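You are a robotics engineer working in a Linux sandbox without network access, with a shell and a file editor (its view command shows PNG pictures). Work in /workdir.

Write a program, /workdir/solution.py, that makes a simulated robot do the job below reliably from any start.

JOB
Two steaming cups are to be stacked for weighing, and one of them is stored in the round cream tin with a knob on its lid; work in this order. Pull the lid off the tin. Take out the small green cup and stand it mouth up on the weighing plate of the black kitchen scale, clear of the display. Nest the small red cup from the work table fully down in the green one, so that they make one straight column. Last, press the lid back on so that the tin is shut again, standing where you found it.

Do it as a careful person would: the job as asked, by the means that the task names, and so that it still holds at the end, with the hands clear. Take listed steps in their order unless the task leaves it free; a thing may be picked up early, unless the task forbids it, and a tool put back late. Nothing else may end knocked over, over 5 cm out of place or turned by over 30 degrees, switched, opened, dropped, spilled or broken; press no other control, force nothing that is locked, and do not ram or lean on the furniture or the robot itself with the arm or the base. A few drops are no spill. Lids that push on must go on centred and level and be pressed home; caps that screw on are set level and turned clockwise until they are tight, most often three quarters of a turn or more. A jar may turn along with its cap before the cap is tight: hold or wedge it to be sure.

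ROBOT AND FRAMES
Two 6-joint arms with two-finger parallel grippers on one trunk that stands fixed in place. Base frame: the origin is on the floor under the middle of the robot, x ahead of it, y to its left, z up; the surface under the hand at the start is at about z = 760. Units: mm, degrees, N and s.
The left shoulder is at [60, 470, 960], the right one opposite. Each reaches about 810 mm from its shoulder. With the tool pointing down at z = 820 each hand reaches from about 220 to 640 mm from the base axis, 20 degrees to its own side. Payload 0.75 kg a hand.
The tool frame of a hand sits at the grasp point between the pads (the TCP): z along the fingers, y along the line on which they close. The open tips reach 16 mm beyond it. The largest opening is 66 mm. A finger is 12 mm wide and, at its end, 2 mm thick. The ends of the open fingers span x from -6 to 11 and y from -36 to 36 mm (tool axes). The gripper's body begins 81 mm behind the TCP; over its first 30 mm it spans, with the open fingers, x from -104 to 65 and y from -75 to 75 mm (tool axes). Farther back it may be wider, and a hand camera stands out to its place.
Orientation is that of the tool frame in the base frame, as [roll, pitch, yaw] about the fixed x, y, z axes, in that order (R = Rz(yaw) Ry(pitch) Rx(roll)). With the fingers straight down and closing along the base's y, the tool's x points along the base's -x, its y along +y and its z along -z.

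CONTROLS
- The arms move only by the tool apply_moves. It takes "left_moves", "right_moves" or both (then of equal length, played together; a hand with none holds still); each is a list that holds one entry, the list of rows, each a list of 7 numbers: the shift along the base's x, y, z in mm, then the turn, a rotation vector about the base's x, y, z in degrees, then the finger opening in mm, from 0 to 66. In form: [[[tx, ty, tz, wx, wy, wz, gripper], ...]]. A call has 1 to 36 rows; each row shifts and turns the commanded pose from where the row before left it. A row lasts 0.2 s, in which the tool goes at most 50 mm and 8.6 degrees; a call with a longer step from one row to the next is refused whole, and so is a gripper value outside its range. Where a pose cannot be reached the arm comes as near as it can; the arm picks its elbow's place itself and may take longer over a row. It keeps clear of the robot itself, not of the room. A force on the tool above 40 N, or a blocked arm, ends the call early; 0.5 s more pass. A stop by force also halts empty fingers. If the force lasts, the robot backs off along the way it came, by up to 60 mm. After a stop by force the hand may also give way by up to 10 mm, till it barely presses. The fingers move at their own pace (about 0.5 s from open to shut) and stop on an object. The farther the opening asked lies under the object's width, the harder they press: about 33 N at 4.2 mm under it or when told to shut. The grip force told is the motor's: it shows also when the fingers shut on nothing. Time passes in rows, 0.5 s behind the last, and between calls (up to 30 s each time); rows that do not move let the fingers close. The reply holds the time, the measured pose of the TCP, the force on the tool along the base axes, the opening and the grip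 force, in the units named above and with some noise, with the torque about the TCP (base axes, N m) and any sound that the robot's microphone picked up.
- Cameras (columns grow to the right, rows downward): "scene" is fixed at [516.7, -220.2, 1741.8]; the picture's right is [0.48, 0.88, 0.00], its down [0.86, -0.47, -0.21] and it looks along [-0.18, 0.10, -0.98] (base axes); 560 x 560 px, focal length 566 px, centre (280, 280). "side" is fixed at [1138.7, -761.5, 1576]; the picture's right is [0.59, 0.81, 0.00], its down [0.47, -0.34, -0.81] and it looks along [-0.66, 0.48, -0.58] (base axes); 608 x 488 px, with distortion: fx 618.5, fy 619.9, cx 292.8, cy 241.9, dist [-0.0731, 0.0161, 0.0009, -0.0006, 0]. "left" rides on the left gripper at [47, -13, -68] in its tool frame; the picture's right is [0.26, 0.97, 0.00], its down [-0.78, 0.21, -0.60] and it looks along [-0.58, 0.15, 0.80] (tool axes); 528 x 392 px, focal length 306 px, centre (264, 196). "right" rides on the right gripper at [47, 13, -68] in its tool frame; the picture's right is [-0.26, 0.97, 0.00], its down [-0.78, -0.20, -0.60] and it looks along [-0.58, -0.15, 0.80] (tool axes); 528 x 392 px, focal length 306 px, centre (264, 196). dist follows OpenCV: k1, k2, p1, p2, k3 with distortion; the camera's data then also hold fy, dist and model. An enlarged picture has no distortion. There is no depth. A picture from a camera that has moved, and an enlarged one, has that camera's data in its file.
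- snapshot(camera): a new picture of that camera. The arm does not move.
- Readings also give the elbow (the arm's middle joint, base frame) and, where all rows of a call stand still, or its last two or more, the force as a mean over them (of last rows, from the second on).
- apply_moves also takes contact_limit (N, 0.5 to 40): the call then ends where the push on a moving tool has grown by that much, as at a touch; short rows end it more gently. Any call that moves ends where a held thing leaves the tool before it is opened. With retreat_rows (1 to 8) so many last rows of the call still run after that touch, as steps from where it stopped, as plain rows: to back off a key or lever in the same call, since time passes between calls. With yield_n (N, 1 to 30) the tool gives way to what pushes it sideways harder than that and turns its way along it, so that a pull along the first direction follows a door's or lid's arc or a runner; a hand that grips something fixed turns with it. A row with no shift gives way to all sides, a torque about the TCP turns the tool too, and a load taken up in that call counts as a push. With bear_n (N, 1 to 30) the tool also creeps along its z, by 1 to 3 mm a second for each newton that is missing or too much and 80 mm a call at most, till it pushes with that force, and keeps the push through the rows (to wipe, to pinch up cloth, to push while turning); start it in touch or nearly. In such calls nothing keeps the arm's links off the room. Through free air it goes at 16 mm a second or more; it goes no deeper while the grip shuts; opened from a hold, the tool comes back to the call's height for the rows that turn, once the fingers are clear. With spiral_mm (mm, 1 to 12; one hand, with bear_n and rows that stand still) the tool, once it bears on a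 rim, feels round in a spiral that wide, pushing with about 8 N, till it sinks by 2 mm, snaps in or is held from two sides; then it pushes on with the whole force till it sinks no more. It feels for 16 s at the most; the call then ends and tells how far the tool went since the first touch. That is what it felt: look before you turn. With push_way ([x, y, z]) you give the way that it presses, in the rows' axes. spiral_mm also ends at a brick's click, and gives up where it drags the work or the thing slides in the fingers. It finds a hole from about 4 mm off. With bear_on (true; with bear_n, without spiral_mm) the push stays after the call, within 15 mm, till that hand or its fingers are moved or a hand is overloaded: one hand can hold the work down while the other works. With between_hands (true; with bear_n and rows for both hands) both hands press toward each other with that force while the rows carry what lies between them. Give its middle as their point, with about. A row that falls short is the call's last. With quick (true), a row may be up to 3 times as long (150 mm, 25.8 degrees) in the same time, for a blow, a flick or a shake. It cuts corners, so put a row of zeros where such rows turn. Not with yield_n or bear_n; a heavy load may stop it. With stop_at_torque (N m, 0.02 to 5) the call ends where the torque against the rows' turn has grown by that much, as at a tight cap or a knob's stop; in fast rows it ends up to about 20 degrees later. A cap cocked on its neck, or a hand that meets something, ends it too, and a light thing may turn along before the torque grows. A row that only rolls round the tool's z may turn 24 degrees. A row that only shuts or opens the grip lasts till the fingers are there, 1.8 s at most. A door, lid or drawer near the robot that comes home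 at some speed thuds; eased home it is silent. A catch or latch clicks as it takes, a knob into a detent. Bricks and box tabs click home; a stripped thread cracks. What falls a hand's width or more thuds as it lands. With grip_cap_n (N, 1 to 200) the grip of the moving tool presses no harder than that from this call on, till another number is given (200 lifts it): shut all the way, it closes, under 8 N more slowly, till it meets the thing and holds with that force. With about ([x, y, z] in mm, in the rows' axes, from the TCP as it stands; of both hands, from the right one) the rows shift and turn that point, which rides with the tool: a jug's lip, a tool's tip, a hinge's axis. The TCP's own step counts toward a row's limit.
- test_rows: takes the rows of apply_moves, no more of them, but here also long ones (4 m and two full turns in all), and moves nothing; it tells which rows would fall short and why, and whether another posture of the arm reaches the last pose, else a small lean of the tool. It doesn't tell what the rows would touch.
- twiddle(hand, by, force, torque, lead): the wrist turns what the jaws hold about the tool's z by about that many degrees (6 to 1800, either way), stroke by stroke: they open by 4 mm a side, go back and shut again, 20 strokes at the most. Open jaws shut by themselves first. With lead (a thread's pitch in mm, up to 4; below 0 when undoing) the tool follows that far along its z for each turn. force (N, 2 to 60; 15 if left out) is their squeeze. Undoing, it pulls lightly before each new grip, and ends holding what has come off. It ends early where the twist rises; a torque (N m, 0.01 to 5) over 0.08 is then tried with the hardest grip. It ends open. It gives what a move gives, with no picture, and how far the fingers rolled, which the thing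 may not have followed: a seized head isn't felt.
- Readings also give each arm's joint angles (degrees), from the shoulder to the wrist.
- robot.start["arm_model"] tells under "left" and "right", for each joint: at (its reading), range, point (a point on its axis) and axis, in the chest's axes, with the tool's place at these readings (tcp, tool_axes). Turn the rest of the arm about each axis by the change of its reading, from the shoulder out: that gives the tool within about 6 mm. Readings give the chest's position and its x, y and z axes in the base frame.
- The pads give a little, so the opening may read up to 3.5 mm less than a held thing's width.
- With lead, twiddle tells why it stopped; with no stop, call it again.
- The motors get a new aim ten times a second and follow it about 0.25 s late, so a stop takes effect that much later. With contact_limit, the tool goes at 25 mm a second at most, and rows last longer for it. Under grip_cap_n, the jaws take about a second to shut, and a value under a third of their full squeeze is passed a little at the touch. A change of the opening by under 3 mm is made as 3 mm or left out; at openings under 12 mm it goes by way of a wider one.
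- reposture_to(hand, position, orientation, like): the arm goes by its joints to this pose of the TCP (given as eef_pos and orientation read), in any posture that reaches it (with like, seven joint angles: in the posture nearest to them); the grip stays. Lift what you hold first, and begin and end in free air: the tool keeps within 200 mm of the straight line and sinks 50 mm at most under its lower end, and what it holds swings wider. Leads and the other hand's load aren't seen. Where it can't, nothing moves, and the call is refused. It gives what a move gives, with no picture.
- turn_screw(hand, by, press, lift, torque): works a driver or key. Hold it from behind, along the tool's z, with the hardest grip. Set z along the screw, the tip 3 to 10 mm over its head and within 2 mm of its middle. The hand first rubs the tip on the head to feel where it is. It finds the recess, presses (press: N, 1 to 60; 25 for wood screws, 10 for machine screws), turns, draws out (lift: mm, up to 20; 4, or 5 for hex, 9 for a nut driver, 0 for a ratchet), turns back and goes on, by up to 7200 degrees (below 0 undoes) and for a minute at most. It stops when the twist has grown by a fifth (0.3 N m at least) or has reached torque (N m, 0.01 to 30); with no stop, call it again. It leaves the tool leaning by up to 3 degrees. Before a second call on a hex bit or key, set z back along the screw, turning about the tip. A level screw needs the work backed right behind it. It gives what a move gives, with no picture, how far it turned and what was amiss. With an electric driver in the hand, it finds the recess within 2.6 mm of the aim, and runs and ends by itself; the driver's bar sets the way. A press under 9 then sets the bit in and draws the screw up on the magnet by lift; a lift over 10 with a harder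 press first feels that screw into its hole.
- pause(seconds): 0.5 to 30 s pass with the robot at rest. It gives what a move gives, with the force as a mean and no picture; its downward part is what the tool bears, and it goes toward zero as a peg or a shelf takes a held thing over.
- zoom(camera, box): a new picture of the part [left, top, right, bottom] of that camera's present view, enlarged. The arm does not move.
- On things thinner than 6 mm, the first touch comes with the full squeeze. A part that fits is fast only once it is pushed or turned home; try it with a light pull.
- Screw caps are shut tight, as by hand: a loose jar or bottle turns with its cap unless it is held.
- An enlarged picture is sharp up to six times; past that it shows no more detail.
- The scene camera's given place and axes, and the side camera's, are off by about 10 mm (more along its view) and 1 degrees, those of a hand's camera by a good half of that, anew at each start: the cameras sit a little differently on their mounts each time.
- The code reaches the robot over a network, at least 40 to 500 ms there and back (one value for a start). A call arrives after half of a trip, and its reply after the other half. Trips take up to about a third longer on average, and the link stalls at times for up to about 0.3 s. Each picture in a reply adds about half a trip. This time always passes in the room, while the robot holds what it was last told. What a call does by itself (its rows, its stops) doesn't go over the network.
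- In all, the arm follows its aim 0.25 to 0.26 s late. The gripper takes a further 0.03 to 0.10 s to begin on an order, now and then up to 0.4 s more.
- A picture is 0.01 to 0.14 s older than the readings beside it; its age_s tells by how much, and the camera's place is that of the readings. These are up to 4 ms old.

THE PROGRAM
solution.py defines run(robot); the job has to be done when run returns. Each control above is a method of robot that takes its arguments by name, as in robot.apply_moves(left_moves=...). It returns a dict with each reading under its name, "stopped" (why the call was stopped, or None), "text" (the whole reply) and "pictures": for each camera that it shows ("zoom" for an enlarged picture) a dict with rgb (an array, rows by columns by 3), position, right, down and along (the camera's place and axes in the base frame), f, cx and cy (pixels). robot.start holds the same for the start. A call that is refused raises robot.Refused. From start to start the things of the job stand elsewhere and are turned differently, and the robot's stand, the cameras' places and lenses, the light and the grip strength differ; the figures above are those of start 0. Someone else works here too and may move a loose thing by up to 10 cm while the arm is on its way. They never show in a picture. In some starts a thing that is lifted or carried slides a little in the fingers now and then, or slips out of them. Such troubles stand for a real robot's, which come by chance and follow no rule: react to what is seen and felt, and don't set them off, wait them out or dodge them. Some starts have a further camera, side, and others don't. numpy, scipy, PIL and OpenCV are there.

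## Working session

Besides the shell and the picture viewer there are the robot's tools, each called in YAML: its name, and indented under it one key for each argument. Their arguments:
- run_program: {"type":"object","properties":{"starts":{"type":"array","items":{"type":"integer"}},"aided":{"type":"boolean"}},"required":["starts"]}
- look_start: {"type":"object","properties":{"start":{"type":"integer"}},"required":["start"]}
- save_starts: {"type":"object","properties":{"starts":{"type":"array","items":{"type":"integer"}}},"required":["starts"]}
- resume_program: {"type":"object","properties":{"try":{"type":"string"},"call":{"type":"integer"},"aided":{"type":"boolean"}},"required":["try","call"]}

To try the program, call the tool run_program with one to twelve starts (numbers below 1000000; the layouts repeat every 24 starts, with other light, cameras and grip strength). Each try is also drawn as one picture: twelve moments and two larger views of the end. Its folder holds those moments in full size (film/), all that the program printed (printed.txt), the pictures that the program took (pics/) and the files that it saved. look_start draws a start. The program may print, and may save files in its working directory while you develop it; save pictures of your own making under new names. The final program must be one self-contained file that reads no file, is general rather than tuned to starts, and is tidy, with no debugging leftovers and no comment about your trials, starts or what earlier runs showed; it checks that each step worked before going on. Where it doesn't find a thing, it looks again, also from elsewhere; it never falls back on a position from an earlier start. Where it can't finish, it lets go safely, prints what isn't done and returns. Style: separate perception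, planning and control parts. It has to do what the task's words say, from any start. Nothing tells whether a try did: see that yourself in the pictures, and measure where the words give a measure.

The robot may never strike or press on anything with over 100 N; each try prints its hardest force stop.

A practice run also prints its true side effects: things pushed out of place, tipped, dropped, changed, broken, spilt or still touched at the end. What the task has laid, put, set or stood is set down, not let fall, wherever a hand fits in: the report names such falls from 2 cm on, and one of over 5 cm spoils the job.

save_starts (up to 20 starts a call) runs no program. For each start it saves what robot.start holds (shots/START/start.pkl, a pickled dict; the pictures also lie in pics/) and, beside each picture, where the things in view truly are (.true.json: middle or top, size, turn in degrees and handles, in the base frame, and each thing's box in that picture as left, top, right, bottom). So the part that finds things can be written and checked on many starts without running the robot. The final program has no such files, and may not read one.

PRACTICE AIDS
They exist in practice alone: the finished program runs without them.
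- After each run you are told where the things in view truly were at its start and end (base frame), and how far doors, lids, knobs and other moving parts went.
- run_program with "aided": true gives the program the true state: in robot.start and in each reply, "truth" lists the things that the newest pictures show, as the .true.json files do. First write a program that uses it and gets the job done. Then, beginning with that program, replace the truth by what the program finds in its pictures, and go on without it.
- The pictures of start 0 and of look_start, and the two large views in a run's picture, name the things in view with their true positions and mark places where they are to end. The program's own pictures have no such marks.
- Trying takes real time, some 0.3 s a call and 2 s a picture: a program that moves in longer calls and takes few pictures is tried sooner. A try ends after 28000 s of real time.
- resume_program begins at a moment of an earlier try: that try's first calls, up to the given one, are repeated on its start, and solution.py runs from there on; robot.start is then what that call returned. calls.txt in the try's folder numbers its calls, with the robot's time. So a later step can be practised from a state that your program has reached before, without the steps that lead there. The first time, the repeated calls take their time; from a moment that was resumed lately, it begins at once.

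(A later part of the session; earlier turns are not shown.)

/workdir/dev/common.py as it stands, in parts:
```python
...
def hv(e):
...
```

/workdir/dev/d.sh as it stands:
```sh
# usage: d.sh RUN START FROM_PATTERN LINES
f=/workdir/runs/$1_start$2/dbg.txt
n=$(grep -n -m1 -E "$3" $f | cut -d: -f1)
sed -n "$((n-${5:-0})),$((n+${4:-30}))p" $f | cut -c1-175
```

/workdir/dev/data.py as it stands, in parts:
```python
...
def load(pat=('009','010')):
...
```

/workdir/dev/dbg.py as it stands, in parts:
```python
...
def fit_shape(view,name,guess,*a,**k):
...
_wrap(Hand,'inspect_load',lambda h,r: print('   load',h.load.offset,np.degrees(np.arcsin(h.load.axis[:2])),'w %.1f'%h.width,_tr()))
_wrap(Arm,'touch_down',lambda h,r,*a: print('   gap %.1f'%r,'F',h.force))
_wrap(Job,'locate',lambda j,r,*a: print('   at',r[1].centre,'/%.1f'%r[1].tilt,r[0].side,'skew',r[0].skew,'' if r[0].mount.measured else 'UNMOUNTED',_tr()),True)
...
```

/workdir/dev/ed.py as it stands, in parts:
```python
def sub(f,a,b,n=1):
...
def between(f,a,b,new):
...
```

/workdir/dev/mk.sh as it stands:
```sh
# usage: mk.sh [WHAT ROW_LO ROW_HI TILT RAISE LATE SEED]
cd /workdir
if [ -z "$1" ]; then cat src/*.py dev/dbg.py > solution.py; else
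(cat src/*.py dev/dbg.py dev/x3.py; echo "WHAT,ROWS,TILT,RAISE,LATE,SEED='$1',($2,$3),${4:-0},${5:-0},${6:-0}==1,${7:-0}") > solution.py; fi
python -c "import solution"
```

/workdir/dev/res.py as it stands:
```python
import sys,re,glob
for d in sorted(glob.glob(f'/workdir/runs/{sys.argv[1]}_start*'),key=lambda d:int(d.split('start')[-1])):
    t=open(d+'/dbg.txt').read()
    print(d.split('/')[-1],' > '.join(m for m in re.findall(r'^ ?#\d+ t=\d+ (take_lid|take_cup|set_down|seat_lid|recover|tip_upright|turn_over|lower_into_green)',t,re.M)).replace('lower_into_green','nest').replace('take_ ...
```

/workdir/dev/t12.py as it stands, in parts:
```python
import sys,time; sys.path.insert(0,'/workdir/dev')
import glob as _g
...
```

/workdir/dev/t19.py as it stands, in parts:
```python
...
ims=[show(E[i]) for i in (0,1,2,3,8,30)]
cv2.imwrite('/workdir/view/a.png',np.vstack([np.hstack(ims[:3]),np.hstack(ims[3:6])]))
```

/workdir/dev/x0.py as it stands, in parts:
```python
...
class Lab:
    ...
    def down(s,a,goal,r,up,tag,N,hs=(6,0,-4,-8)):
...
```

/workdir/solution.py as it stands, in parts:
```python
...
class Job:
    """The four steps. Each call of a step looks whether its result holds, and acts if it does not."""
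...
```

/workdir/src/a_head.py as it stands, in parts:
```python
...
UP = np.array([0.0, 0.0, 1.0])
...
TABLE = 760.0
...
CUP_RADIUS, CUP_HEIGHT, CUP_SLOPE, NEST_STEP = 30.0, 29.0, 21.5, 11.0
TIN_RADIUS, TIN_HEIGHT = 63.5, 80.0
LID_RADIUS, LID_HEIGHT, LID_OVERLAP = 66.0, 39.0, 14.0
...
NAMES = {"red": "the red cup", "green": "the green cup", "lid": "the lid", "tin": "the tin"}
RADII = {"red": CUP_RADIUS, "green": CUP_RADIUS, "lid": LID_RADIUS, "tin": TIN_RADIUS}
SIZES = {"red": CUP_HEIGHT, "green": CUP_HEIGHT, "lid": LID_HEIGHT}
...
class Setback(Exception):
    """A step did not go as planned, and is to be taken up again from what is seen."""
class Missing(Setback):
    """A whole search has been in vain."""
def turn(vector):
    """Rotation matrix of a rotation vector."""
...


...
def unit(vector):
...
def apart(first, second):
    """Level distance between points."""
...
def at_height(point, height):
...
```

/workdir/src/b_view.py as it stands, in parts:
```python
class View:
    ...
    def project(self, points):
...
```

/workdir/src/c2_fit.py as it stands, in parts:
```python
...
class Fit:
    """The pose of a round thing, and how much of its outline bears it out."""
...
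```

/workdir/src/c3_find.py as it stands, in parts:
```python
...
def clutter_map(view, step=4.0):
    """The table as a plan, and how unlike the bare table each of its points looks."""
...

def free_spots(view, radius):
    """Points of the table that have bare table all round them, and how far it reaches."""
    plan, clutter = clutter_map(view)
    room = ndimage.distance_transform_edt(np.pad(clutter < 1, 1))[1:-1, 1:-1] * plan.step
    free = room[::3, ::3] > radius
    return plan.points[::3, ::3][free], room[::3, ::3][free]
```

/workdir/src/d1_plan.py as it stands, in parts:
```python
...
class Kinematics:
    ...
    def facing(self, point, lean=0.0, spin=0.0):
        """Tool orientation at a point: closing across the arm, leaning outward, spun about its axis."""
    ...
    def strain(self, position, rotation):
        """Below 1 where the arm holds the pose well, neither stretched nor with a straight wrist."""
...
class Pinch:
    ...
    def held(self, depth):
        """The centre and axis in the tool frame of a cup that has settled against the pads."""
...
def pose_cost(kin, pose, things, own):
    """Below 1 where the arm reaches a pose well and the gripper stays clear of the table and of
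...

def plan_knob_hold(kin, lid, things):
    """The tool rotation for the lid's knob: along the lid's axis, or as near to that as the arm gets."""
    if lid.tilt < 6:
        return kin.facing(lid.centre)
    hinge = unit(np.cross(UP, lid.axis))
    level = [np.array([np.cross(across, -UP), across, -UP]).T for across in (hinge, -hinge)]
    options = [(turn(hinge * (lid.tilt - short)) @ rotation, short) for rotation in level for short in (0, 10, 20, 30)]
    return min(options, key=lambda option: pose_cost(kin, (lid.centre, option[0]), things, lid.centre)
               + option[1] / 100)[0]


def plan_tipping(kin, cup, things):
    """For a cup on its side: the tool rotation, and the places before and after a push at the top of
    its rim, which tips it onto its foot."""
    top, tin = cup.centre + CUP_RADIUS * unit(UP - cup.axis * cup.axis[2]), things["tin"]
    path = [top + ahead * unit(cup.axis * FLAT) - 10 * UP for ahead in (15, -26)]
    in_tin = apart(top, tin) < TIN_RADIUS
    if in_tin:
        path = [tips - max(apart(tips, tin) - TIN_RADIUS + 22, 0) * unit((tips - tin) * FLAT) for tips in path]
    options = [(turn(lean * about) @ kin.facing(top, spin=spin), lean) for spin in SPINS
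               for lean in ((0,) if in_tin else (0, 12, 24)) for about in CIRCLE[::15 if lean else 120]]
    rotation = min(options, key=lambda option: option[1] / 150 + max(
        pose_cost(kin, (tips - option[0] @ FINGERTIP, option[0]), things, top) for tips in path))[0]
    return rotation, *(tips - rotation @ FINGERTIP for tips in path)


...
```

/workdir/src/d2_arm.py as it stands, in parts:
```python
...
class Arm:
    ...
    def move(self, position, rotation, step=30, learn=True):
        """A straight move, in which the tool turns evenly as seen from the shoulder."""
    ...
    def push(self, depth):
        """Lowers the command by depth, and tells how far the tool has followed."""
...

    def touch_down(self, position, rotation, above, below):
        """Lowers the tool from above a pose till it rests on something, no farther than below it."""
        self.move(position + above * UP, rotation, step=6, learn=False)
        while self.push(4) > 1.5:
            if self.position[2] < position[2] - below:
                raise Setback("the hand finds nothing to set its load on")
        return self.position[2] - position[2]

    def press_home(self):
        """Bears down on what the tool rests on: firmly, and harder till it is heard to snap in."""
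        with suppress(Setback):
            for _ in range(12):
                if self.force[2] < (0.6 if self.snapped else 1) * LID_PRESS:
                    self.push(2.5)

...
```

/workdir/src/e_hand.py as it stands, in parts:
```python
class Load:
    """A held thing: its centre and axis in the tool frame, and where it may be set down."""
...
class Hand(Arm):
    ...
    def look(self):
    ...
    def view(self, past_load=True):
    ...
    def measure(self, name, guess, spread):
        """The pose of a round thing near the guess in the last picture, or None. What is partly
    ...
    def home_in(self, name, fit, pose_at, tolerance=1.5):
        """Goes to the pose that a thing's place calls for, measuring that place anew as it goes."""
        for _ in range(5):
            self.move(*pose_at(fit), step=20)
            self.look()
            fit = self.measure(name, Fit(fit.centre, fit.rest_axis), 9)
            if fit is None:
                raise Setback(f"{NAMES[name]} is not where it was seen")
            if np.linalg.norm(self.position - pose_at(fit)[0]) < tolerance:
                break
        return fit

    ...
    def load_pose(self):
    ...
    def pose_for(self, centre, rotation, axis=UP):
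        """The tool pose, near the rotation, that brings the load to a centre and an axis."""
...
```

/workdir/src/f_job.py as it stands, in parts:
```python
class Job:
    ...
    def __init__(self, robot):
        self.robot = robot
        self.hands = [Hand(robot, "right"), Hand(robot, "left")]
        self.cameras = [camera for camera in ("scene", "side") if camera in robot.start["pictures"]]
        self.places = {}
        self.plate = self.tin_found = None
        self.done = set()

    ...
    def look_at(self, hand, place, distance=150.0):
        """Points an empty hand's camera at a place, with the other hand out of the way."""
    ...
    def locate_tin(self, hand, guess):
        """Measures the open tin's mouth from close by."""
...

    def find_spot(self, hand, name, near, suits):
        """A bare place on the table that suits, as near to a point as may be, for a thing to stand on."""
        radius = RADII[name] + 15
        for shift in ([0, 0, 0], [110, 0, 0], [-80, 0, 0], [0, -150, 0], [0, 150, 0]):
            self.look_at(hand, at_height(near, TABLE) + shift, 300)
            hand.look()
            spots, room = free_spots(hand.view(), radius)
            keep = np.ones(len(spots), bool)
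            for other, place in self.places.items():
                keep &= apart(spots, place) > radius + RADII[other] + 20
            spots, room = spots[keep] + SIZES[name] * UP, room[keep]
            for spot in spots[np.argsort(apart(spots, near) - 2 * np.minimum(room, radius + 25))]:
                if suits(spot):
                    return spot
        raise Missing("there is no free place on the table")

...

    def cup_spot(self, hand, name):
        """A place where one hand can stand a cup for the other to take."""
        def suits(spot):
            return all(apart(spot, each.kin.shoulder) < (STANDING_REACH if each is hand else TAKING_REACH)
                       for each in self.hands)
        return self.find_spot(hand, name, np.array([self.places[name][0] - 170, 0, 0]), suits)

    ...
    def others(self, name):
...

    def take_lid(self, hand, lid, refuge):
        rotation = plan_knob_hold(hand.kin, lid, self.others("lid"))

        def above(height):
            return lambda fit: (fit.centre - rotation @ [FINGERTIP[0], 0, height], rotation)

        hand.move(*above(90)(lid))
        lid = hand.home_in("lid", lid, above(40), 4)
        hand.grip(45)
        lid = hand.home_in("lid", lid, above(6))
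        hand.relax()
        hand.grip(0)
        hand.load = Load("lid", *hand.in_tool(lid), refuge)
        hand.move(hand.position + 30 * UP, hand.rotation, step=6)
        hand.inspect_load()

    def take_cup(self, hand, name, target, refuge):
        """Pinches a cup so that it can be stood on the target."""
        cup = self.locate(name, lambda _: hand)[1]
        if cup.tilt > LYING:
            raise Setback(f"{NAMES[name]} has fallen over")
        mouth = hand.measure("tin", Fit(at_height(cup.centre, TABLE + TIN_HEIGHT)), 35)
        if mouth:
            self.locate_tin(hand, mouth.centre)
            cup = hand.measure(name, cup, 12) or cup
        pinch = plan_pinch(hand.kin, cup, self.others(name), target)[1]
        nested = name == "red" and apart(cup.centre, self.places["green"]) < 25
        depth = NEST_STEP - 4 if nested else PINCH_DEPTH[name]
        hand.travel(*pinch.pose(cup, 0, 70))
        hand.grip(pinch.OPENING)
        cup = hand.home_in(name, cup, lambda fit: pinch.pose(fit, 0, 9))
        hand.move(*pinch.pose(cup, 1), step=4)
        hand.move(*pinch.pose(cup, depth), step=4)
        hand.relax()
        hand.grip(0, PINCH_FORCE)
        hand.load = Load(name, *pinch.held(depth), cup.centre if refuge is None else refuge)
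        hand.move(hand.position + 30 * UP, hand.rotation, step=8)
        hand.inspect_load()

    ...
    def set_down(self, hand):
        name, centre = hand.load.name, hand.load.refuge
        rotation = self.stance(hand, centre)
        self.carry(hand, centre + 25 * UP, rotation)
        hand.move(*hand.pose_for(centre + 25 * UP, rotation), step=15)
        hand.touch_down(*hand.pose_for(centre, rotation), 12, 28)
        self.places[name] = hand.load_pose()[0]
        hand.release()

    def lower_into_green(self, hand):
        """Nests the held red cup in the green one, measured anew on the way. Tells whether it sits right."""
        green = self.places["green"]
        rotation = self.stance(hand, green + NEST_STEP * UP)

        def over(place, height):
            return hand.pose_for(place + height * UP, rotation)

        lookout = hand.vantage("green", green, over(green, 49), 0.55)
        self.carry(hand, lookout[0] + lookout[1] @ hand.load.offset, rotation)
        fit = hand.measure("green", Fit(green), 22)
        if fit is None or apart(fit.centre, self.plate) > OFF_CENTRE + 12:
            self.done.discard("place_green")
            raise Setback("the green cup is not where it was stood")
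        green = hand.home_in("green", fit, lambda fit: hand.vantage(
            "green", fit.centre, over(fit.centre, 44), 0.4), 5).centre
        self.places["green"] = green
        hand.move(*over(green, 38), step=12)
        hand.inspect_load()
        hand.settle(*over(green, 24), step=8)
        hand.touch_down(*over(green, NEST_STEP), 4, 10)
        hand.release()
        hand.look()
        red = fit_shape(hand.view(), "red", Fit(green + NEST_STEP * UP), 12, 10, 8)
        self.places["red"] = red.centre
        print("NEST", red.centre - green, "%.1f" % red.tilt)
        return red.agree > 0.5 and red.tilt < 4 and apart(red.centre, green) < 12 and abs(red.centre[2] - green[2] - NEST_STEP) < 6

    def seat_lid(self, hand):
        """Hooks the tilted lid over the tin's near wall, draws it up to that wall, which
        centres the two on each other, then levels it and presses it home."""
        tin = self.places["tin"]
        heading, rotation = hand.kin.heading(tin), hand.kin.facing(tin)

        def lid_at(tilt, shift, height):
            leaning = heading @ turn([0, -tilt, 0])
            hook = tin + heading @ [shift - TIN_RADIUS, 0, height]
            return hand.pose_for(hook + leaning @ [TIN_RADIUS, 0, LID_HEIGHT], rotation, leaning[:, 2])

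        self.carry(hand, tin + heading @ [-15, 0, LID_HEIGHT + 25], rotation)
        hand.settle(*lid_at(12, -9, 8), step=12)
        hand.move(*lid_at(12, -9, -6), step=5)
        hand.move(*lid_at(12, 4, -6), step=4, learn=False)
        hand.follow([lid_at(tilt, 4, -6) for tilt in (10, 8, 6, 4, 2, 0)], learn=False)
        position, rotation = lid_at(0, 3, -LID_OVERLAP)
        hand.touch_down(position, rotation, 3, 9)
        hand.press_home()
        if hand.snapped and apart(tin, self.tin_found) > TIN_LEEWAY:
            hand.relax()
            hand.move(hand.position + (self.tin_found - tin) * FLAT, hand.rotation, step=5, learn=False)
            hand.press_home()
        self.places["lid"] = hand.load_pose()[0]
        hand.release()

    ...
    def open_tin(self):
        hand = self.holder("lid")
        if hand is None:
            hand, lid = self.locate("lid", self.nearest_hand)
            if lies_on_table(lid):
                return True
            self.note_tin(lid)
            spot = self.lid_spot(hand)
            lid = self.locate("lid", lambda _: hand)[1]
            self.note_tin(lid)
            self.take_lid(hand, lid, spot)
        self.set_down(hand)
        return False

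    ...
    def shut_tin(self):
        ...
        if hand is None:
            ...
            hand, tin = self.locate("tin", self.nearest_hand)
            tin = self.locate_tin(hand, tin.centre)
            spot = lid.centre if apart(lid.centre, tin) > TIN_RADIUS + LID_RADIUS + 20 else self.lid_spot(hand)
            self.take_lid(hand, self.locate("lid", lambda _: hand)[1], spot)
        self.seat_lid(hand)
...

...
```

run_program:
  starts: [32,33,39]
  aided: true

```text
start 32: the program ran to its end; ended at 670 s after 393 calls; force stops 0; side effects: none; picture: runs/031_start32/film.png
truly, at the start (base frame, mm): sample tin middle [450.0, -277.0, 800.0], turned -90.0 degrees; kitchen scale pan top [468.0, -77.0, 778.0], turned -90.0 degrees; steaming cup middle [502.0, 91.0, 775.0], turned 150.0 degrees; lid middle [450.0, -277.0, 848.0], turned -90.0 degrees; kitchen scale tare button middle [364.0, -132.0, 779.0], slid to -0.0 (shut 0.0, open 2.0); kitchen scale middle [450.0, -77.0, 769.0], turned -90.0 degrees
truly, at the end (base frame, mm): sample tin middle [450.0, -277.0, 800.0], turned -90.0 degrees; steaming cup middle [450.0, -276.0, 779.0], turned -90.0 degrees; kitchen scale pan top [468.0, -77.0, 778.0], turned -90.0 degrees; steaming cup middle [502.0, 91.0, 775.0], turned 150.0 degrees; cup top [450.0, -276.0, 768.0], turned -90.0 degrees; lid middle [439.0, -359.0, 825.0], turned -92.0 degrees; die cap middle [370.0, 582.0, 797.0], turned -127.0 degrees; noodle press barrel middle [405.0, 555.0, 799.0], turned -127.0 degrees; raw noodle nest middle [317.0, 455.0, 769.0]; raw noodle nest middle [257.0, 513.0, 769.0]; noodle press plunger middle [440.0, 528.0, 800.0], turned -127.0 degrees; raw noodle nest middle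 [351.0, 577.0, 768.0]; mesh steaming mat middle [355.0, 556.0, 767.0], its own corners [[271.0, 707.0, 774.0], [219.0, 444.0, 774.0], [490.0, 462.0, 765.0], [494.0, 694.0, 773.0]], 100% lying open; bamboo tray middle [376.0, 549.0, 765.0], turned -57.0 degrees; raw noodle nest middle [273.0, 614.0, 769.0]; raw noodle nest middle [433.0, 671.0, 770.0]
truly, parts that move: kitchen scale tare button slides from 0 (shut) to 2 (open) mm: -0 at the start, -0 to -0 on the way, -0 at the end
Trying DROP lid [ 447.5 -315.9  900.4] cup[450,-276,779] cup[502,91,775] lid[439,-359,825] | forced | the lid is not where it was seen | Not done: pull the lid off the tin; stand the green cup on the weighing plate; nest the re

start 33: the program ran to its end; ended at 346 s after 210 calls; force stops 0; side effects: none; picture: runs/031_start33/film.png
truly, at the start (base frame, mm): sample tin middle [328.0, -160.0, 800.0], turned -90.0 degrees; kitchen scale pan top [346.0, 40.0, 778.0], turned -90.0 degrees; steaming cup middle [315.0, 175.0, 775.0], turned 99.0 degrees; kitchen scale middle [328.0, 40.0, 769.0], turned -90.0 degrees; lid middle [328.0, -160.0, 848.0], turned -90.0 degrees; kitchen scale tare button middle [242.0, -15.0, 779.0], slid to -0.0 (shut 0.0, open 2.0); dial middle [718.0, -270.0, 808.0], turned to 0.0 degrees (shut 0.0, open 355.0); kitchen timer middle [718.0, -270.0, 777.0], turned -90.0 degrees; raw noodle nest middle [367.0, 455.0, 769.0]
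truly, at the end (base frame, mm): sample tin middle [329.0, -156.0, 800.0], turned -90.0 degrees; steaming cup middle [356.0, 43.0, 793.0], turned -86.0 degrees; kitchen scale pan top [346.0, 40.0, 778.0], turned -90.0 degrees; steaming cup middle [356.0, 43.0, 804.0], turned 98.0 degrees; cup top [356.0, 43.0, 782.0], turned -86.0 degrees; raw noodle nest middle [307.0, 513.0, 769.0]; die cap middle [420.0, 582.0, 797.0], turned -127.0 degrees; raw noodle nest middle [367.0, 455.0, 769.0]; noodle press barrel middle [455.0, 555.0, 799.0], turned -127.0 degrees; raw noodle nest middle [323.0, 614.0, 769.0]; raw noodle nest middle [401.0, 577.0, 768.0]; mesh steaming mat middle [405.0, 556.0, 767.0], its own corners [[321.0, 707.0, 774.0], [269.0, 444.0, 774.0], [539.0, 462.0, 765.0], [543.0, 694.0, 773.0]], 100% lying open; bamboo tray middle [426.0, 549.0, 765.0], turned -57.0 degrees; noodle press plunger middle [489.0, 528.0, 800.0], turned -127.0 degrees; raw noodle nest middle [390.0, 672.0, 770.0]; lid middle [329.0, -156.0, 848.0], turned -127.0 degrees
truly, parts that move: kitchen scale tare button slides from 0 (shut) to 2 (open) mm: -0 at the start, -0 to -0 on the way, -0 at the end; dial turns from 0 (shut) to 355 (open) degrees: 0 at the start, 0 to 0 on the way, 0 at the end
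Trying DROP lid [ 332.9 -175.1  900.8] cup[328,-160,779] cup[315,175,775] lid[340,-245,824 | forced | The job is done.

start 39: the program ran to its end; ended at 1045 s after 810 calls; force stops 0; side effects: tub/cap is still touched; picture: runs/031_start39/film.png
truly, at the start (base frame, mm): sample tin middle [450.0, -335.0, 800.0], turned -90.0 degrees; kitchen scale pan top [468.0, -135.0, 778.0], turned -90.0 degrees; steaming cup middle [345.0, 142.0, 775.0], turned 39.0 degrees; lid middle [450.0, -335.0, 848.0], turned -90.0 degrees; kitchen scale tare button middle [364.0, -190.0, 779.0], slid to -0.0 (shut 0.0, open 2.0); kitchen scale middle [450.0, -135.0, 769.0], turned -90.0 degrees
truly, at the end (base frame, mm): sample tin middle [450.0, -335.0, 800.0], turned -90.0 degrees; steaming cup middle [450.0, -334.0, 779.0], turned -90.0 degrees; kitchen scale pan top [468.0, -135.0, 778.0], turned -90.0 degrees; steaming cup middle [345.0, 142.0, 775.0], turned 39.0 degrees; cup top [450.0, -334.0, 768.0], turned -90.0 degrees; lid middle [453.0, -703.0, 771.0], turned -87.0 degrees; die cap middle [370.0, 582.0, 797.0], turned -127.0 degrees; noodle press barrel middle [405.0, 555.0, 799.0], turned -127.0 degrees; raw noodle nest middle [317.0, 455.0, 769.0]; raw noodle nest middle [257.0, 513.0, 769.0]; noodle press plunger middle [439.0, 528.0, 800.0], turned -127.0 degrees; raw noodle nest middle [351.0, 577.0, 768.0]; mesh steaming mat middle [355.0, 556.0, 767.0], its own corners [[271.0, 707.0, 774.0], [219.0, 444.0, 774.0], [489.0, 462.0, 765.0], [493.0, 694.0, 773.0]], 100% lying open; bamboo tray middle [376.0, 549.0, 765.0], turned -57.0 degrees; raw noodle nest middle [273.0, 614.0, 769.0]; raw noodle nest middle [340.0,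 672.0, 770.0]
truly, parts that move: kitchen scale tare button slides from 0 (shut) to 2 (open) mm: -0 at the start, -0 to -0 on the way, -0 at the end; dial turns from 0 (shut) to 355 (open) degrees: 0 at the start, 0 to 0 on the way, 0 at the end
Trying DROP lid [ 491.9 -399.9  899.1] cup[450,-334,779] cup[345,142,775] lid[503,-395,827 | forced | stopped in row 8 (right hand): the held thing left the tool; the commanded pose i | the hand finds nothing to set its load on | Not done: pull the lid off the tin; stand the green cup on the weighing plate; nest the re
```

```bash
cd /workdir && python dev/res.py 031; grep -h DROP runs/031_*/dbg.txt
```

```text
031_start32 lid > set > recover > lid > recover > lid > recover > lid > recover > lid > recover > lid > recover > lid > recover > lid > recover > lid > recover > lid > recover > lid > recover > lid > recover > lid > recover > lid > recover > lid > recover > lid > recover > lid > recover > lid > recover > lid > recover > lid > recover > lid > recover > lid > recover > lid > recover > lid > recover > lid > recover > lid > recover > lid > recover > lid > recover > lid > recover > lid > recover > lid > recover > lid > recover > lid > recover > lid > recover > lid > recover > lid > recover > lid > recover > lid > recover > lid > recover > lid > recover
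031_start33 lid > set > recover > lid > set > cup > set > cup > nest > lid > seat_lid
031_start39 lid > set > recover > lid > recover > lid > set > recover > set > recover > set > recover > set > recover > set > recover > set > recover > set > recover > set > recover > set > recover > set > recover > set > recover > set > recover > set > recover > set > recover > set > recover > set > recover > set > recover > set > recover > set > recover > set > recover > set > recover > set > recover > set > recover > set > recover > set > recover > set > recover > set > recover > set > recover > set > recover > set > recover > set > recover > set > recover > set > recover > set > recover > set > recover > set > recover > set > recover > set > recover > set > recover > set > recover > set > recover
Trying DROP lid [ 447.5 -315.9  900.4] cup[450,-276,779] cup[502,91,775] lid[439,-359,825]/52
Trying DROP lid [ 332.9 -175.1  900.8] cup[328,-160,779] cup[315,175,775] lid[340,-245,824]/49
Trying DROP lid [ 491.9 -399.9  899.1] cup[450,-334,779] cup[345,142,775] lid[503,-395,827]/57
```

```bash
cd /workdir && sh dev/d.sh 031 39 DROP 200 | grep -v "^     fit" | cut -c1-150 | sed 's/cup\[[^]]*\]//g; s/ale\[[^]]*\]//' | head -34; sh dev/d.sh 031 32 "take_lid" 60 | sed -n '16,60p' | grep -v "^     fit #3[0-9]" | cut -c1-130 | tail -12; cat > dev/t21.py <<'EOF'
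from common import *
import pickle
ims=[]
L=pickle.load(open('/workdir/runs/031_start39/log.pkl','rb'))
for e in [e for e in L if e['tag']=='find_spot'][-3:]:
    v=hv(e); im=v.rgb[:,:,::-1].copy(); s,r=free_spots(v,81)
    for q in v.project(s): cv2.circle(im,tuple(np.rint(q).astype(int)),1,(0,255,255),-1)
    cv2.putText(im,str(e['n']),(4,380),0,0.6,(0,255,255),2); ims.append(cv2.resize(im,None,fx=.75,fy=.75))
ims+=[ims[0]*0]*(3-len(ims))
L=pickle.load(open('/workdir/runs/031_start32/log.pkl','rb'))
for e in [e for e in L if e['tag']=='take_lid' and e['n']>35][:3]:
    v=hv(e); im=v.rgb[:,:,::-1].copy(); cv2.putText(im,str(e['n']),(4,380),0,0.6,(0,255,255),2); ims.append(cv2.resize(im,None,fx=.75,fy=.75))
cv2.imwrite('/workdir/view/a.png',np.vstack([np.hstack(ims[:3]),np.hstack(ims[3:6])]))
EOF
cd dev; python t21.py
```

```text
Trying DROP lid [ 491.9 -399.9  899.1]   lid[503,-395,827]/57
Setback: forced
 #31 t=44 recover
#36 t=52 open_tin
 #36 t=52 locate lid
   at [ 513.5 -405.1  836.6] /56.8 right skew [-0.7 -0.5  0. ]  tin[450,-335,800]   lid[503,-395,827]/57 ale[450,-135
 #38 t=54 find_spot lid right
   spot [ 454. -704.  799.]
 #46 t=64 locate lid
   at [ 513.3 -405.   836.8] /56.9 right skew [-0.7 -0.5  0. ]  tin[450,-335,800]   lid[503,-395,827]/57 ale[450,-135
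 #48 t=66 take_lid right
  !! 57 stopped in row 8 (right hand): the held thing left the tool; the commanded pose is now the
Setback: stopped in row 8 (right hand): the held thing left the tool; the commanded pose is now the measured one
 #57 t=81 recover
#62 t=89 open_tin
 #62 t=89 locate lid
   at [ 516.2 -411.8  834.7] /46.1 right skew [-0.7 -0.5  0. ]  tin[450,-335,800]   lid[508,-402,822]/46 ale[450,-135
 #64 t=92 find_spot lid right
   spot [ 454. -704.  799.]
 #72 t=102 locate lid
   at [ 516.2 -411.5  835. ] /46.2 right skew [-0.7 -0.5  0. ]  tin[450,-335,800]   lid[508,-402,822]/46 ale[450,-135
 #74 t=104 take_lid right
   load [1.6 0.  6.6] [-10.   -0.2] w 19.8 tin[450,-335,800]  lid[509,-402,854]/46 
 #88 t=122 set_down right
   load [1.5 0.  6.6] [-10.1  -0.2] w 19.8 tin[450,-335,800]  lid[453,-702,821]/1
Setback: the hand finds nothing to set its load on
 #104 t=147 recover
   load [ 1.5 -0.   6.6] [-10.1  -0.2] w 19.8 tin[450,-335,800]  lid[453,-701,767]/1
#106 t=148 open_tin
 #106 t=148 set_down right
   load [1.5 0.  6.6] [-10.1  -0.2] w 19.8 tin[450,-335,800]  lid[454,-704,820]
Setback: the hand finds nothing to set its load on
 #122 t=170 recover
   load [1.5 0.  6.6] [-10.1  -0.2] w 19.8 tin[450,-335,800]  lid[452,-701,766]
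   spot [ 574. -476.  799.]
 #49 t=72 locate lid
     fit #51 lid [ 434.2 -367.5  835.9] d [-2.4 -0.2  7.9] ax [-10.3 -44. ] /52 0.90 0.69 
     fit #51 lid [ 432.6 -366.9  839.4] d [-0.7  0.9  3.4] ax [-12.6 -39.4] /46 0.90 0.52 
     fit #51 lid [ 434.3 -367.5  835.8] d [ 1.   0.3 -0.2] ax [-10.2 -44. ] /52 0.91 0.75 
     fit #51 lid [ 434.3 -367.5  835.8] d [-2.4 -0.2  7.8] ax [-10.2 -43.9] /52 0.90 0.72 
     fit #51 lid [ 434.2 -367.4  835.8] d [ 0.9  0.3 -0.2] ax [-10.3 -43.9] /52 0.90 0.75 
     fit #51 lid [ 434.3 -367.5  835.7] d [ 0.   0.  -0.1] ax [-10.2 -44. ] /52 0.91 0.78 
     fit #51 lid [ 434.3 -367.5  835.8] d [ 0.1 -0.  -0.1] ax [-10.2 -44. ] /52 0.91 0.69 
   at [ 434.3 -367.5  835.7] /52.0 right skew [-3.2  2.7  0. ]  tin[450,-277,800] cup[450,-276,779] cup[502,91,775] lid[439,-359,8
 #51 t=74 take_lid right
Setback: the lid is not where it was seen
```

View /workdir/view/a.png

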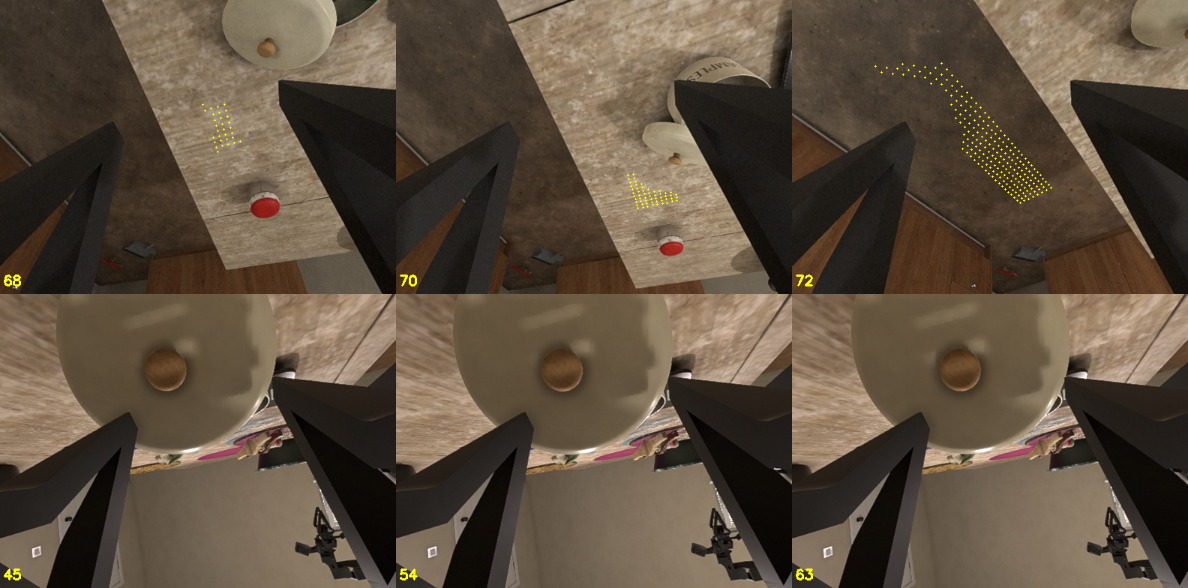

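```bash
cd /workdir && cat > dev/t22.py <<'EOF'
from common import *
import pickle
L=pickle.load(open('/workdir/runs/031_start32/log.pkl','rb'))
e=[e for e in L if e['n']==54][0]; v=hv(e)
g=Fit(np.array([434.3,-367.5,835.7]),np.r_[np.radians([-10.2,-44]),np.cos(np.radians(52))])
for sp,h,t in ((9,8,3),(20,18,3),(20,18,8),(30,24,8)):
    f=fit_shape(v,'lid',g,sp,h,t); f2=fit_shape(v,'lid',f,4,8,t)
    print(sp,f.centre-g.centre,'%.1f %.2f %.2f'%(f.tilt,f.seen,f.agree),f2.centre-g.centre,np.degrees(np.arccos(f2.axis@unit(g.axis))).round(1),'%.1f %.2f %.2f'%(f2.tilt,f2.seen,f2.agree))
print([t for t in e['truth'] if t['name']=='lid'],e['pos'],e['rot'][:,2]*10)
EOF
cd dev; python t22.py
```

```text
9 [  9.2 -15.6  -5.3] 50.9 0.49 0.22 [ 11.9 -13.   -8.7] 2.9 50.9 0.54 0.52
20 [ 13.1  -9.9 -10.5] 51.0 0.54 0.37 [ 12.3 -11.9  -9.3] 2.3 50.9 0.54 0.48
20 [ 13.  -10.2 -10.3] 50.9 0.54 0.35 [ 12.3 -11.4  -9.2] 2.6 50.6 0.54 0.43
30 [  8.9 -18.   -3.7] 50.2 0.51 0.43 [ 11.2 -13.6  -7.4] 4.6 49.6 0.54 0.50
[{'name': 'lid', 'centre': [439.0, -359.0, 825.0], 'size': [132.0, 132.0, 44.0], 'yaw': -92.0, 'tilt': 52, 'foot_top_z': [754.0, 896.0], 'handles': [[435.0, -372.0, 836.0]]}] [ 427.7 -391.5  866.9] [ 1.5  6.5 -7.5]
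```

```bash
cd /workdir && cat > /tmp/e1.py <<'EOF'
import sys; sys.path.insert(0,'/workdir/dev')
from ed import *
between('src/c3_find.py','def free_spots',None,'''def free_spots(view, radius, landmarks):
    """Points with bare table all round them, and how far it reaches. Bare ground counts as
    table only where it runs up to one of the landmarks, which are known to stand on it."""
    plan, clutter = clutter_map(view)
    patches = ndimage.label(clutter < 1)[0]
    beside = np.any([apart(plan.points, place) < 140 for place in landmarks], 0)
    table = np.isin(patches, patches[beside & (patches > 0)])
    room = ndimage.distance_transform_edt(np.pad(table, 1))[1:-1, 1:-1] * plan.step
    free = room[::3, ::3] > radius
    return plan.points[::3, ::3][free], room[::3, ::3][free]
''')
between('src/d1_plan.py','def plan_knob_hold','\n\ndef plan_tipping','''def plan_knob_hold(kin, lid, things):
    """The tool rotation for the lid's knob. For a leaning lid the tool leans about half as far,
    and so about as far the other way when it sets the lid down."""
    if lid.tilt < 6:
        return kin.facing(lid.centre)
    hinge = unit(np.cross(UP, lid.axis))
    level = [np.array([np.cross(across, -UP), across, -UP]).T for across in (hinge, -hinge)]
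    options = [(turn(hinge * share * lid.tilt) @ rotation, share) for rotation in level for share in (0.3, 0.5, 0.7)]
    return min(options, key=lambda option: pose_cost(kin, (lid.centre, option[0]), things, lid.centre)
               + abs(option[1] - 0.5))[0]
''')
sub('src/e_hand.py','''            fit = self.measure(name, Fit(fit.centre, fit.rest_axis), 9)
''','''            guess = Fit(fit.centre, fit.rest_axis)
            fit = self.measure(name, guess, 9) or self.measure(name, guess, 22)
''')
between('src/f_job.py','    def find_spot(','    def cup_spot','''    def clear_of_things(self, name, spots):
        """Whether the thing could stand at the spots, as far as is known."""
        taken = [(place, RADII[other] + 35) for other, place in self.others(name).items()]
        taken += [(place, 60) for place in self.bad_spots]
        return np.all([apart(spots, place) > RADII[name] + room for place, room in taken], 0)

    def find_spot(self, hand, name, near, suits):
        """A bare place on the table that suits, as near to a point as may be, for a thing to stand on."""
        radius = RADII[name] + 15
        landmarks = [*self.places.values()] + [self.plate] * (self.plate is not None)
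        for shift in ([0, 0, 0], [110, 0, 0], [-80, 0, 0], [0, -150, 0], [0, 150, 0]):
            self.look_at(hand, at_height(near, TABLE) + shift, 300)
            hand.look()
            spots, room = free_spots(hand.view(), radius, landmarks)
            spots = spots[np.argsort(apart(spots, near) - 2 * np.minimum(room, radius + 25))] + SIZES[name] * UP
            for spot in spots[self.clear_of_things(name, spots)]:
                if suits(spot):
                    return spot
        raise Missing("there is no free place on the table")

    def lid_spot(self, hand):
        """The lid's place on the table, beside the tin on the hand's own side."""
        def suits(spot):
            return hand.kin.strain(spot + 110 * UP, hand.kin.facing(spot)) < 0.7

        spot = self.rests.get("lid")
        if spot is None or not (suits(spot) and self.clear_of_things("lid", spot)):
            near = self.places["tin"] + [0, np.sign(hand.kin.shoulder[1]) * 150, 0]
            self.rests["lid"] = self.find_spot(hand, "lid", near, suits)
        return self.rests["lid"]

''')
sub('src/f_job.py','''        self.places = {}
''','''        self.places, self.rests, self.bad_spots = {}, {}, []
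''')
sub('src/f_job.py','''        hand.touch_down(*hand.pose_for(centre, rotation), 12, 28)
        self.places[name] = hand.load_pose()[0]
''','''        if not hand.touch_down(*hand.pose_for(centre, rotation), 12, 28):
            self.bad_spots.append(centre)
            hand.load.refuge = self.places["tin"] + (LID_HEIGHT - LID_OVERLAP) * UP if name == "lid" else self.places[name]
            raise Setback(f"there is nothing to stand {NAMES[name]} on")
        self.places[name] = hand.load_pose()[0]
''')
between('src/d2_arm.py','    def touch_down','    def press_home','''    def touch_down(self, position, rotation, above, below):
        """Lowers the tool from above a pose to no farther than below it. Tells whether it came to rest on something."""
        self.move(position + above * UP, rotation, step=6, learn=False)
        while self.push(4) > 1.5:
            if self.position[2] < position[2] - below:
                return False
        return True

''')
sub('src/f_job.py','''        hand.touch_down(*over(green, NEST_STEP), 4, 10)
''','''        if not hand.touch_down(*over(green, NEST_STEP), 4, 10):
            raise Setback("the red cup has missed the green one")
''')
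sub('src/f_job.py','''        position, rotation = lid_at(0, 3, -LID_OVERLAP)
        hand.touch_down(position, rotation, 3, 9)
''','''        if not hand.touch_down(*lid_at(0, 3, -LID_OVERLAP), 3, 9):
            raise Setback("the lid has missed the tin")
''')
sub('src/f_job.py','''        hand.load = Load(name, *pinch.held(depth), cup.centre if refuge is None else refuge)
''','''        if not nested or name not in self.rests:
            self.rests[name] = cup.centre
        hand.load = Load(name, *pinch.held(depth), self.rests[name] if refuge is None else refuge)
''')
sub('src/f_job.py','''            spot = lid.centre if apart(lid.centre, tin) > TIN_RADIUS + LID_RADIUS + 20 else self.lid_spot(hand)
''','''            spot = self.lid_spot(hand)
''')
sub('src/f_job.py','''            tin = self.locate_tin(hand, tin.centre)
''','''            self.locate_tin(hand, tin.centre)
''')
sub('dev/dbg.py',"lambda h,r,*a: print('   gap %.1f'%r,'F',h.force)","lambda h,r,*a: print('   gap %.1f'%(h.position[2]-a[0][2]),r,'F',h.force)")
EOF
python /tmp/e1.py; grep -n "locate_tin\|return mouth" src/f_job.py; sh dev/mk.sh lid 6 14 0 0 0
```

```text
70:    def locate_tin(self, hand, guess):
77:        return mouth.centre
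162:            self.locate_tin(hand, mouth.centre)
383:            self.locate_tin(hand, tin.centre)
```

run_program:
  starts: [32,39,42,43]
  aided: true

```text
start 32: the program ran to its end; ended at 342 s after 234 calls; force stops 0; side effects: none; picture: runs/032_start32/film.png
truly, at the start (base frame, mm): sample tin middle [450.0, -277.0, 800.0], turned -90.0 degrees; kitchen scale pan top [468.0, -77.0, 778.0], turned -90.0 degrees; steaming cup middle [502.0, 91.0, 775.0], turned 150.0 degrees; lid middle [450.0, -277.0, 848.0], turned -90.0 degrees; kitchen scale tare button middle [364.0, -132.0, 779.0], slid to -0.0 (shut 0.0, open 2.0); kitchen scale middle [450.0, -77.0, 769.0], turned -90.0 degrees
truly, at the end (base frame, mm): sample tin middle [452.0, -277.0, 800.0], turned -90.0 degrees; steaming cup middle [458.0, -84.0, 793.0], turned -82.0 degrees; kitchen scale pan top [468.0, -77.0, 778.0], turned -90.0 degrees; steaming cup middle [458.0, -84.0, 804.0], turned 18.0 degrees; cup top [458.0, -84.0, 782.0], turned -82.0 degrees; die cap middle [370.0, 582.0, 797.0], turned -127.0 degrees; noodle press barrel middle [405.0, 555.0, 799.0], turned -127.0 degrees; raw noodle nest middle [317.0, 455.0, 769.0]; raw noodle nest middle [257.0, 513.0, 769.0]; noodle press plunger middle [440.0, 528.0, 800.0], turned -127.0 degrees; raw noodle nest middle [351.0, 577.0, 768.0]; mesh steaming mat middle [355.0, 556.0, 767.0], its own corners [[271.0, 707.0, 774.0], [219.0, 444.0, 774.0], [490.0, 462.0, 765.0], [494.0, 694.0, 773.0]], 100% lying open; bamboo tray middle [376.0, 549.0, 765.0], turned -57.0 degrees; raw noodle nest middle [273.0, 614.0, 769.0]; lid middle [452.0, -277.0, 848.0], turned -145.0 degrees; raw noodle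 nest middle [433.0, 671.0, 770.0]
truly, parts that move: kitchen scale tare button slides from 0 (shut) to 2 (open) mm: -0 at the start, -0 to -0 on the way, -0 at the end; dial turns from 0 (shut) to 355 (open) degrees: 0 at the start, 0 to 0 on the way, 0 at the end
Trying DROP lid [ 442.9 -315.4  900.5] cup[450,-277,779] cup[502,91,775] lid[433,-359,825] | forced | the red cup is not where it was seen | The job is done.

start 39: the program ran to its end; ended at 275 s after 189 calls; force stops 0; side effects: none; picture: runs/032_start39/film.png
truly, at the start (base frame, mm): sample tin middle [450.0, -335.0, 800.0], turned -90.0 degrees; kitchen scale pan top [468.0, -135.0, 778.0], turned -90.0 degrees; steaming cup middle [345.0, 142.0, 775.0], turned 39.0 degrees; lid middle [450.0, -335.0, 848.0], turned -90.0 degrees; kitchen scale tare button middle [364.0, -190.0, 779.0], slid to -0.0 (shut 0.0, open 2.0); kitchen scale middle [450.0, -135.0, 769.0], turned -90.0 degrees
truly, at the end (base frame, mm): sample tin middle [451.0, -334.0, 800.0], turned -90.0 degrees; steaming cup middle [469.0, -134.0, 793.0], turned -59.0 degrees; kitchen scale pan top [468.0, -135.0, 778.0], turned -90.0 degrees; steaming cup middle [469.0, -134.0, 804.0], turned -53.0 degrees; cup top [469.0, -134.0, 782.0], turned -59.0 degrees; die cap middle [370.0, 582.0, 797.0], turned -127.0 degrees; noodle press barrel middle [405.0, 555.0, 799.0], turned -127.0 degrees; lid middle [451.0, -334.0, 848.0], turned 11.0 degrees; raw noodle nest middle [317.0, 455.0, 769.0]; raw noodle nest middle [257.0, 513.0, 769.0]; noodle press plunger middle [439.0, 528.0, 800.0], turned -127.0 degrees; mesh steaming mat middle [355.0, 556.0, 767.0], its own corners [[271.0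, 707.0, 774.0], [219.0, 444.0, 774.0], [489.0, 462.0, 765.0], [493.0, 694.0, 773.0]], 100% lying open; raw noodle nest middle [351.0, 577.0, 768.0]; bamboo tray middle [376.0, 549.0, 765.0], turned -57.0 degrees; raw noodle nest middle [273.0, 614.0, 769.0]; raw noodle nest middle [340.0, 672.0, 770.0]
truly, parts that move: kitchen scale tare button slides from 0 (shut) to 2 (open) mm: -0 at the start, -0 to -0 on the way, -0 at the end; dial turns from 0 (shut) to 355 (open) degrees: 0 at the start, 0 to 0 on the way, 0 at the end
Trying DROP lid [ 493.  -398.9  899.7] cup[450,-334,779] cup[345,142,775] lid[491,-403,827 | forced | The job is done.

start 42: the program ran to its end; ended at 308 s after 191 calls; force stops 0; side effects: none; picture: runs/032_start42/film.png
truly, at the start (base frame, mm): sample tin middle [500.0, -324.0, 800.0], turned -90.0 degrees; kitchen scale pan top [518.0, -124.0, 778.0], turned -90.0 degrees; steaming cup middle [459.0, 85.0, 775.0], turned 161.0 degrees; kitchen scale tare button middle [414.0, -179.0, 779.0], slid to -0.0 (shut 0.0, open 2.0); kitchen scale middle [500.0, -124.0, 769.0], turned -90.0 degrees; lid middle [500.0, -324.0, 848.0], turned -90.0 degrees
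truly, at the end (base frame, mm): sample tin middle [503.0, -324.0, 800.0], turned -90.0 degrees; steaming cup middle [521.0, -128.0, 793.0], turned -70.0 degrees; kitchen scale pan top [518.0, -124.0, 778.0], turned -90.0 degrees; steaming cup middle [521.0, -128.0, 804.0], turned 101.0 degrees; cup top [521.0, -128.0, 782.0], turned -70.0 degrees; raw noodle nest middle [307.0, 513.0, 769.0]; raw noodle nest middle [367.0, 455.0, 769.0]; die cap middle [420.0, 582.0, 797.0], turned -127.0 degrees; noodle press barrel middle [455.0, 555.0, 799.0], turned -127.0 degrees; raw noodle nest middle [323.0, 614.0, 769.0]; lid middle [503.0, -325.0, 847.0], turned -90.0 degrees; raw noodle nest middle [401.0, 577.0, 768.0]; mesh steaming mat middle [405.0, 556.0, 767.0], its own corners [[321.0, 707.0, 774.0], [269.0, 444.0, 774.0], [540.0, 462.0, 765.0], [544.0, 694.0, 773.0]], 100% lying open; bamboo tray middle [426.0, 549.0, 765.0], turned -57.0 degrees; noodle press plunger middle [490.0, 528.0, 800.0], turned -127.0 degrees; raw noodle nest middle [390.0, 672.0, 770.0]
truly, parts that move: kitchen scale tare button slides from 0 (shut) to 2 (open) mm: -0 at the start, -0 to -0 on the way, -0 at the end; dial turns from 0 (shut) to 355 (open) degrees: 0 at the start, 0 to 0 on the way, 0 at the end
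Trying DROP lid [ 502.4 -323.4  895.5] cup[459,85,775] lid[500,-324,849] | forced | The job is done.

start 43: the program ran to its end; ended at 357 s after 215 calls; force stops 0; side effects: none; picture: runs/032_start43/film.png
truly, at the start (base frame, mm): sample tin middle [448.0, -210.0, 800.0], turned -90.0 degrees; kitchen scale pan top [466.0, -10.0, 778.0], turned -90.0 degrees; steaming cup middle [420.0, 171.0, 775.0], turned 96.0 degrees; lid middle [448.0, -210.0, 848.0], turned -90.0 degrees; kitchen scale tare button middle [362.0, -65.0, 779.0], slid to -0.0 (shut 0.0, open 2.0); kitchen scale middle [448.0, -10.0, 769.0], turned -90.0 degrees; raw noodle nest middle [367.0, 405.0, 769.0]; dial middle [838.0, -320.0, 808.0], turned to 0.0 degrees (shut 0.0, open 355.0)
truly, at the end (base frame, mm): sample tin middle [449.0, -210.0, 800.0], turned -90.0 degrees; steaming cup middle [470.0, -16.0, 793.0], turned -88.0 degrees; kitchen scale pan top [466.0, -10.0, 778.0], turned -90.0 degrees; steaming cup middle [470.0, -15.0, 805.0], turned 165.0 degrees; cup top [470.0, -16.0, 782.0], turned -88.0 degrees; die cap middle [420.0, 532.0, 797.0], turned -127.0 degrees; raw noodle nest middle [307.0, 463.0, 769.0]; raw noodle nest middle [323.0, 564.0, 769.0]; raw noodle nest middle [367.0, 405.0, 769.0]; noodle press barrel middle [455.0, 505.0, 799.0], turned -127.0 degrees; raw noodle nest middle [401.0, 527.0, 768.0]; mesh steaming mat middle [405.0, 506.0, 767.0], its own corners [[321.0, 657.0, 774.0], [269.0, 394.0, 774.0], [540.0, 412.0, 765.0], [544.0, 644.0, 773.0]], 100% lying open; bamboo tray middle [426.0, 499.0, 765.0], turned -57.0 degrees; noodle press plunger middle [490.0, 478.0, 800.0], turned -127.0 degrees; raw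 noodle nest middle [390.0, 622.0, 770.0]; lid middle [449.0, -210.0, 848.0], turned 118.0 degrees
truly, parts that move: kitchen scale tare button slides from 0 (shut) to 2 (open) mm: -0 at the start, -0 to -0 on the way, -0 at the end; dial turns from 0 (shut) to 355 (open) degrees: 0 at the start, 0 to 0 on the way, 0 at the end
Trying DROP lid [ 492.3 -317.8  901. ] cup[448,-211,779] cup[420,171,775] lid[477,-292,824 | forced | stopped in row 6 (right hand): the held thing left the tool; the commanded pose i | The job is done.
```

```bash
cd /workdir && python dev/res.py 032 | cut -c1-250; grep -h DROP runs/032_*/dbg.txt
```

```text
032_start32 lid > set > recover > lid > set > cup > set > cup > recover > cup > set > cup > nest > lid > seat_lid
032_start39 lid > set > recover > lid > set > cup > set > cup > nest > lid > seat_lid
032_start42 lid > set > recover > lid > set > cup > set > cup > nest > lid > seat_lid
032_start43 lid > set > recover > lid > set > cup > set > cup > nest > lid > recover > lid > seat_lid
Trying DROP lid [ 442.9 -315.4  900.5] cup[450,-277,779] cup[502,91,775] lid[433,-359,825]/51
Trying DROP lid [ 493.  -398.9  899.7] cup[450,-334,779] cup[345,142,775] lid[491,-403,827]/56
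Trying DROP lid [ 502.4 -323.4  895.5] cup[459,85,775] lid[500,-324,849]
Trying DROP lid [ 492.3 -317.8  901. ] cup[448,-211,779] cup[420,171,775] lid[477,-292,824]/48
```

```bash
cd /workdir && sh dev/mk.sh lid 3 22 0 0 1 && cat >> solution.py <<'EOF'

_nt=Job.note_tin
def _note(self,lid):
    _nt(self,lid); self.tin_found=self.places['tin']+np.array([22.,-30,0])*(1 if int(self.robot.start['pictures']['scene']['position'][0])%2 else -1)
    print('Trying home',self.tin_found.round())
Job.note_tin=_note
EOF
```

```text
(no output)
```

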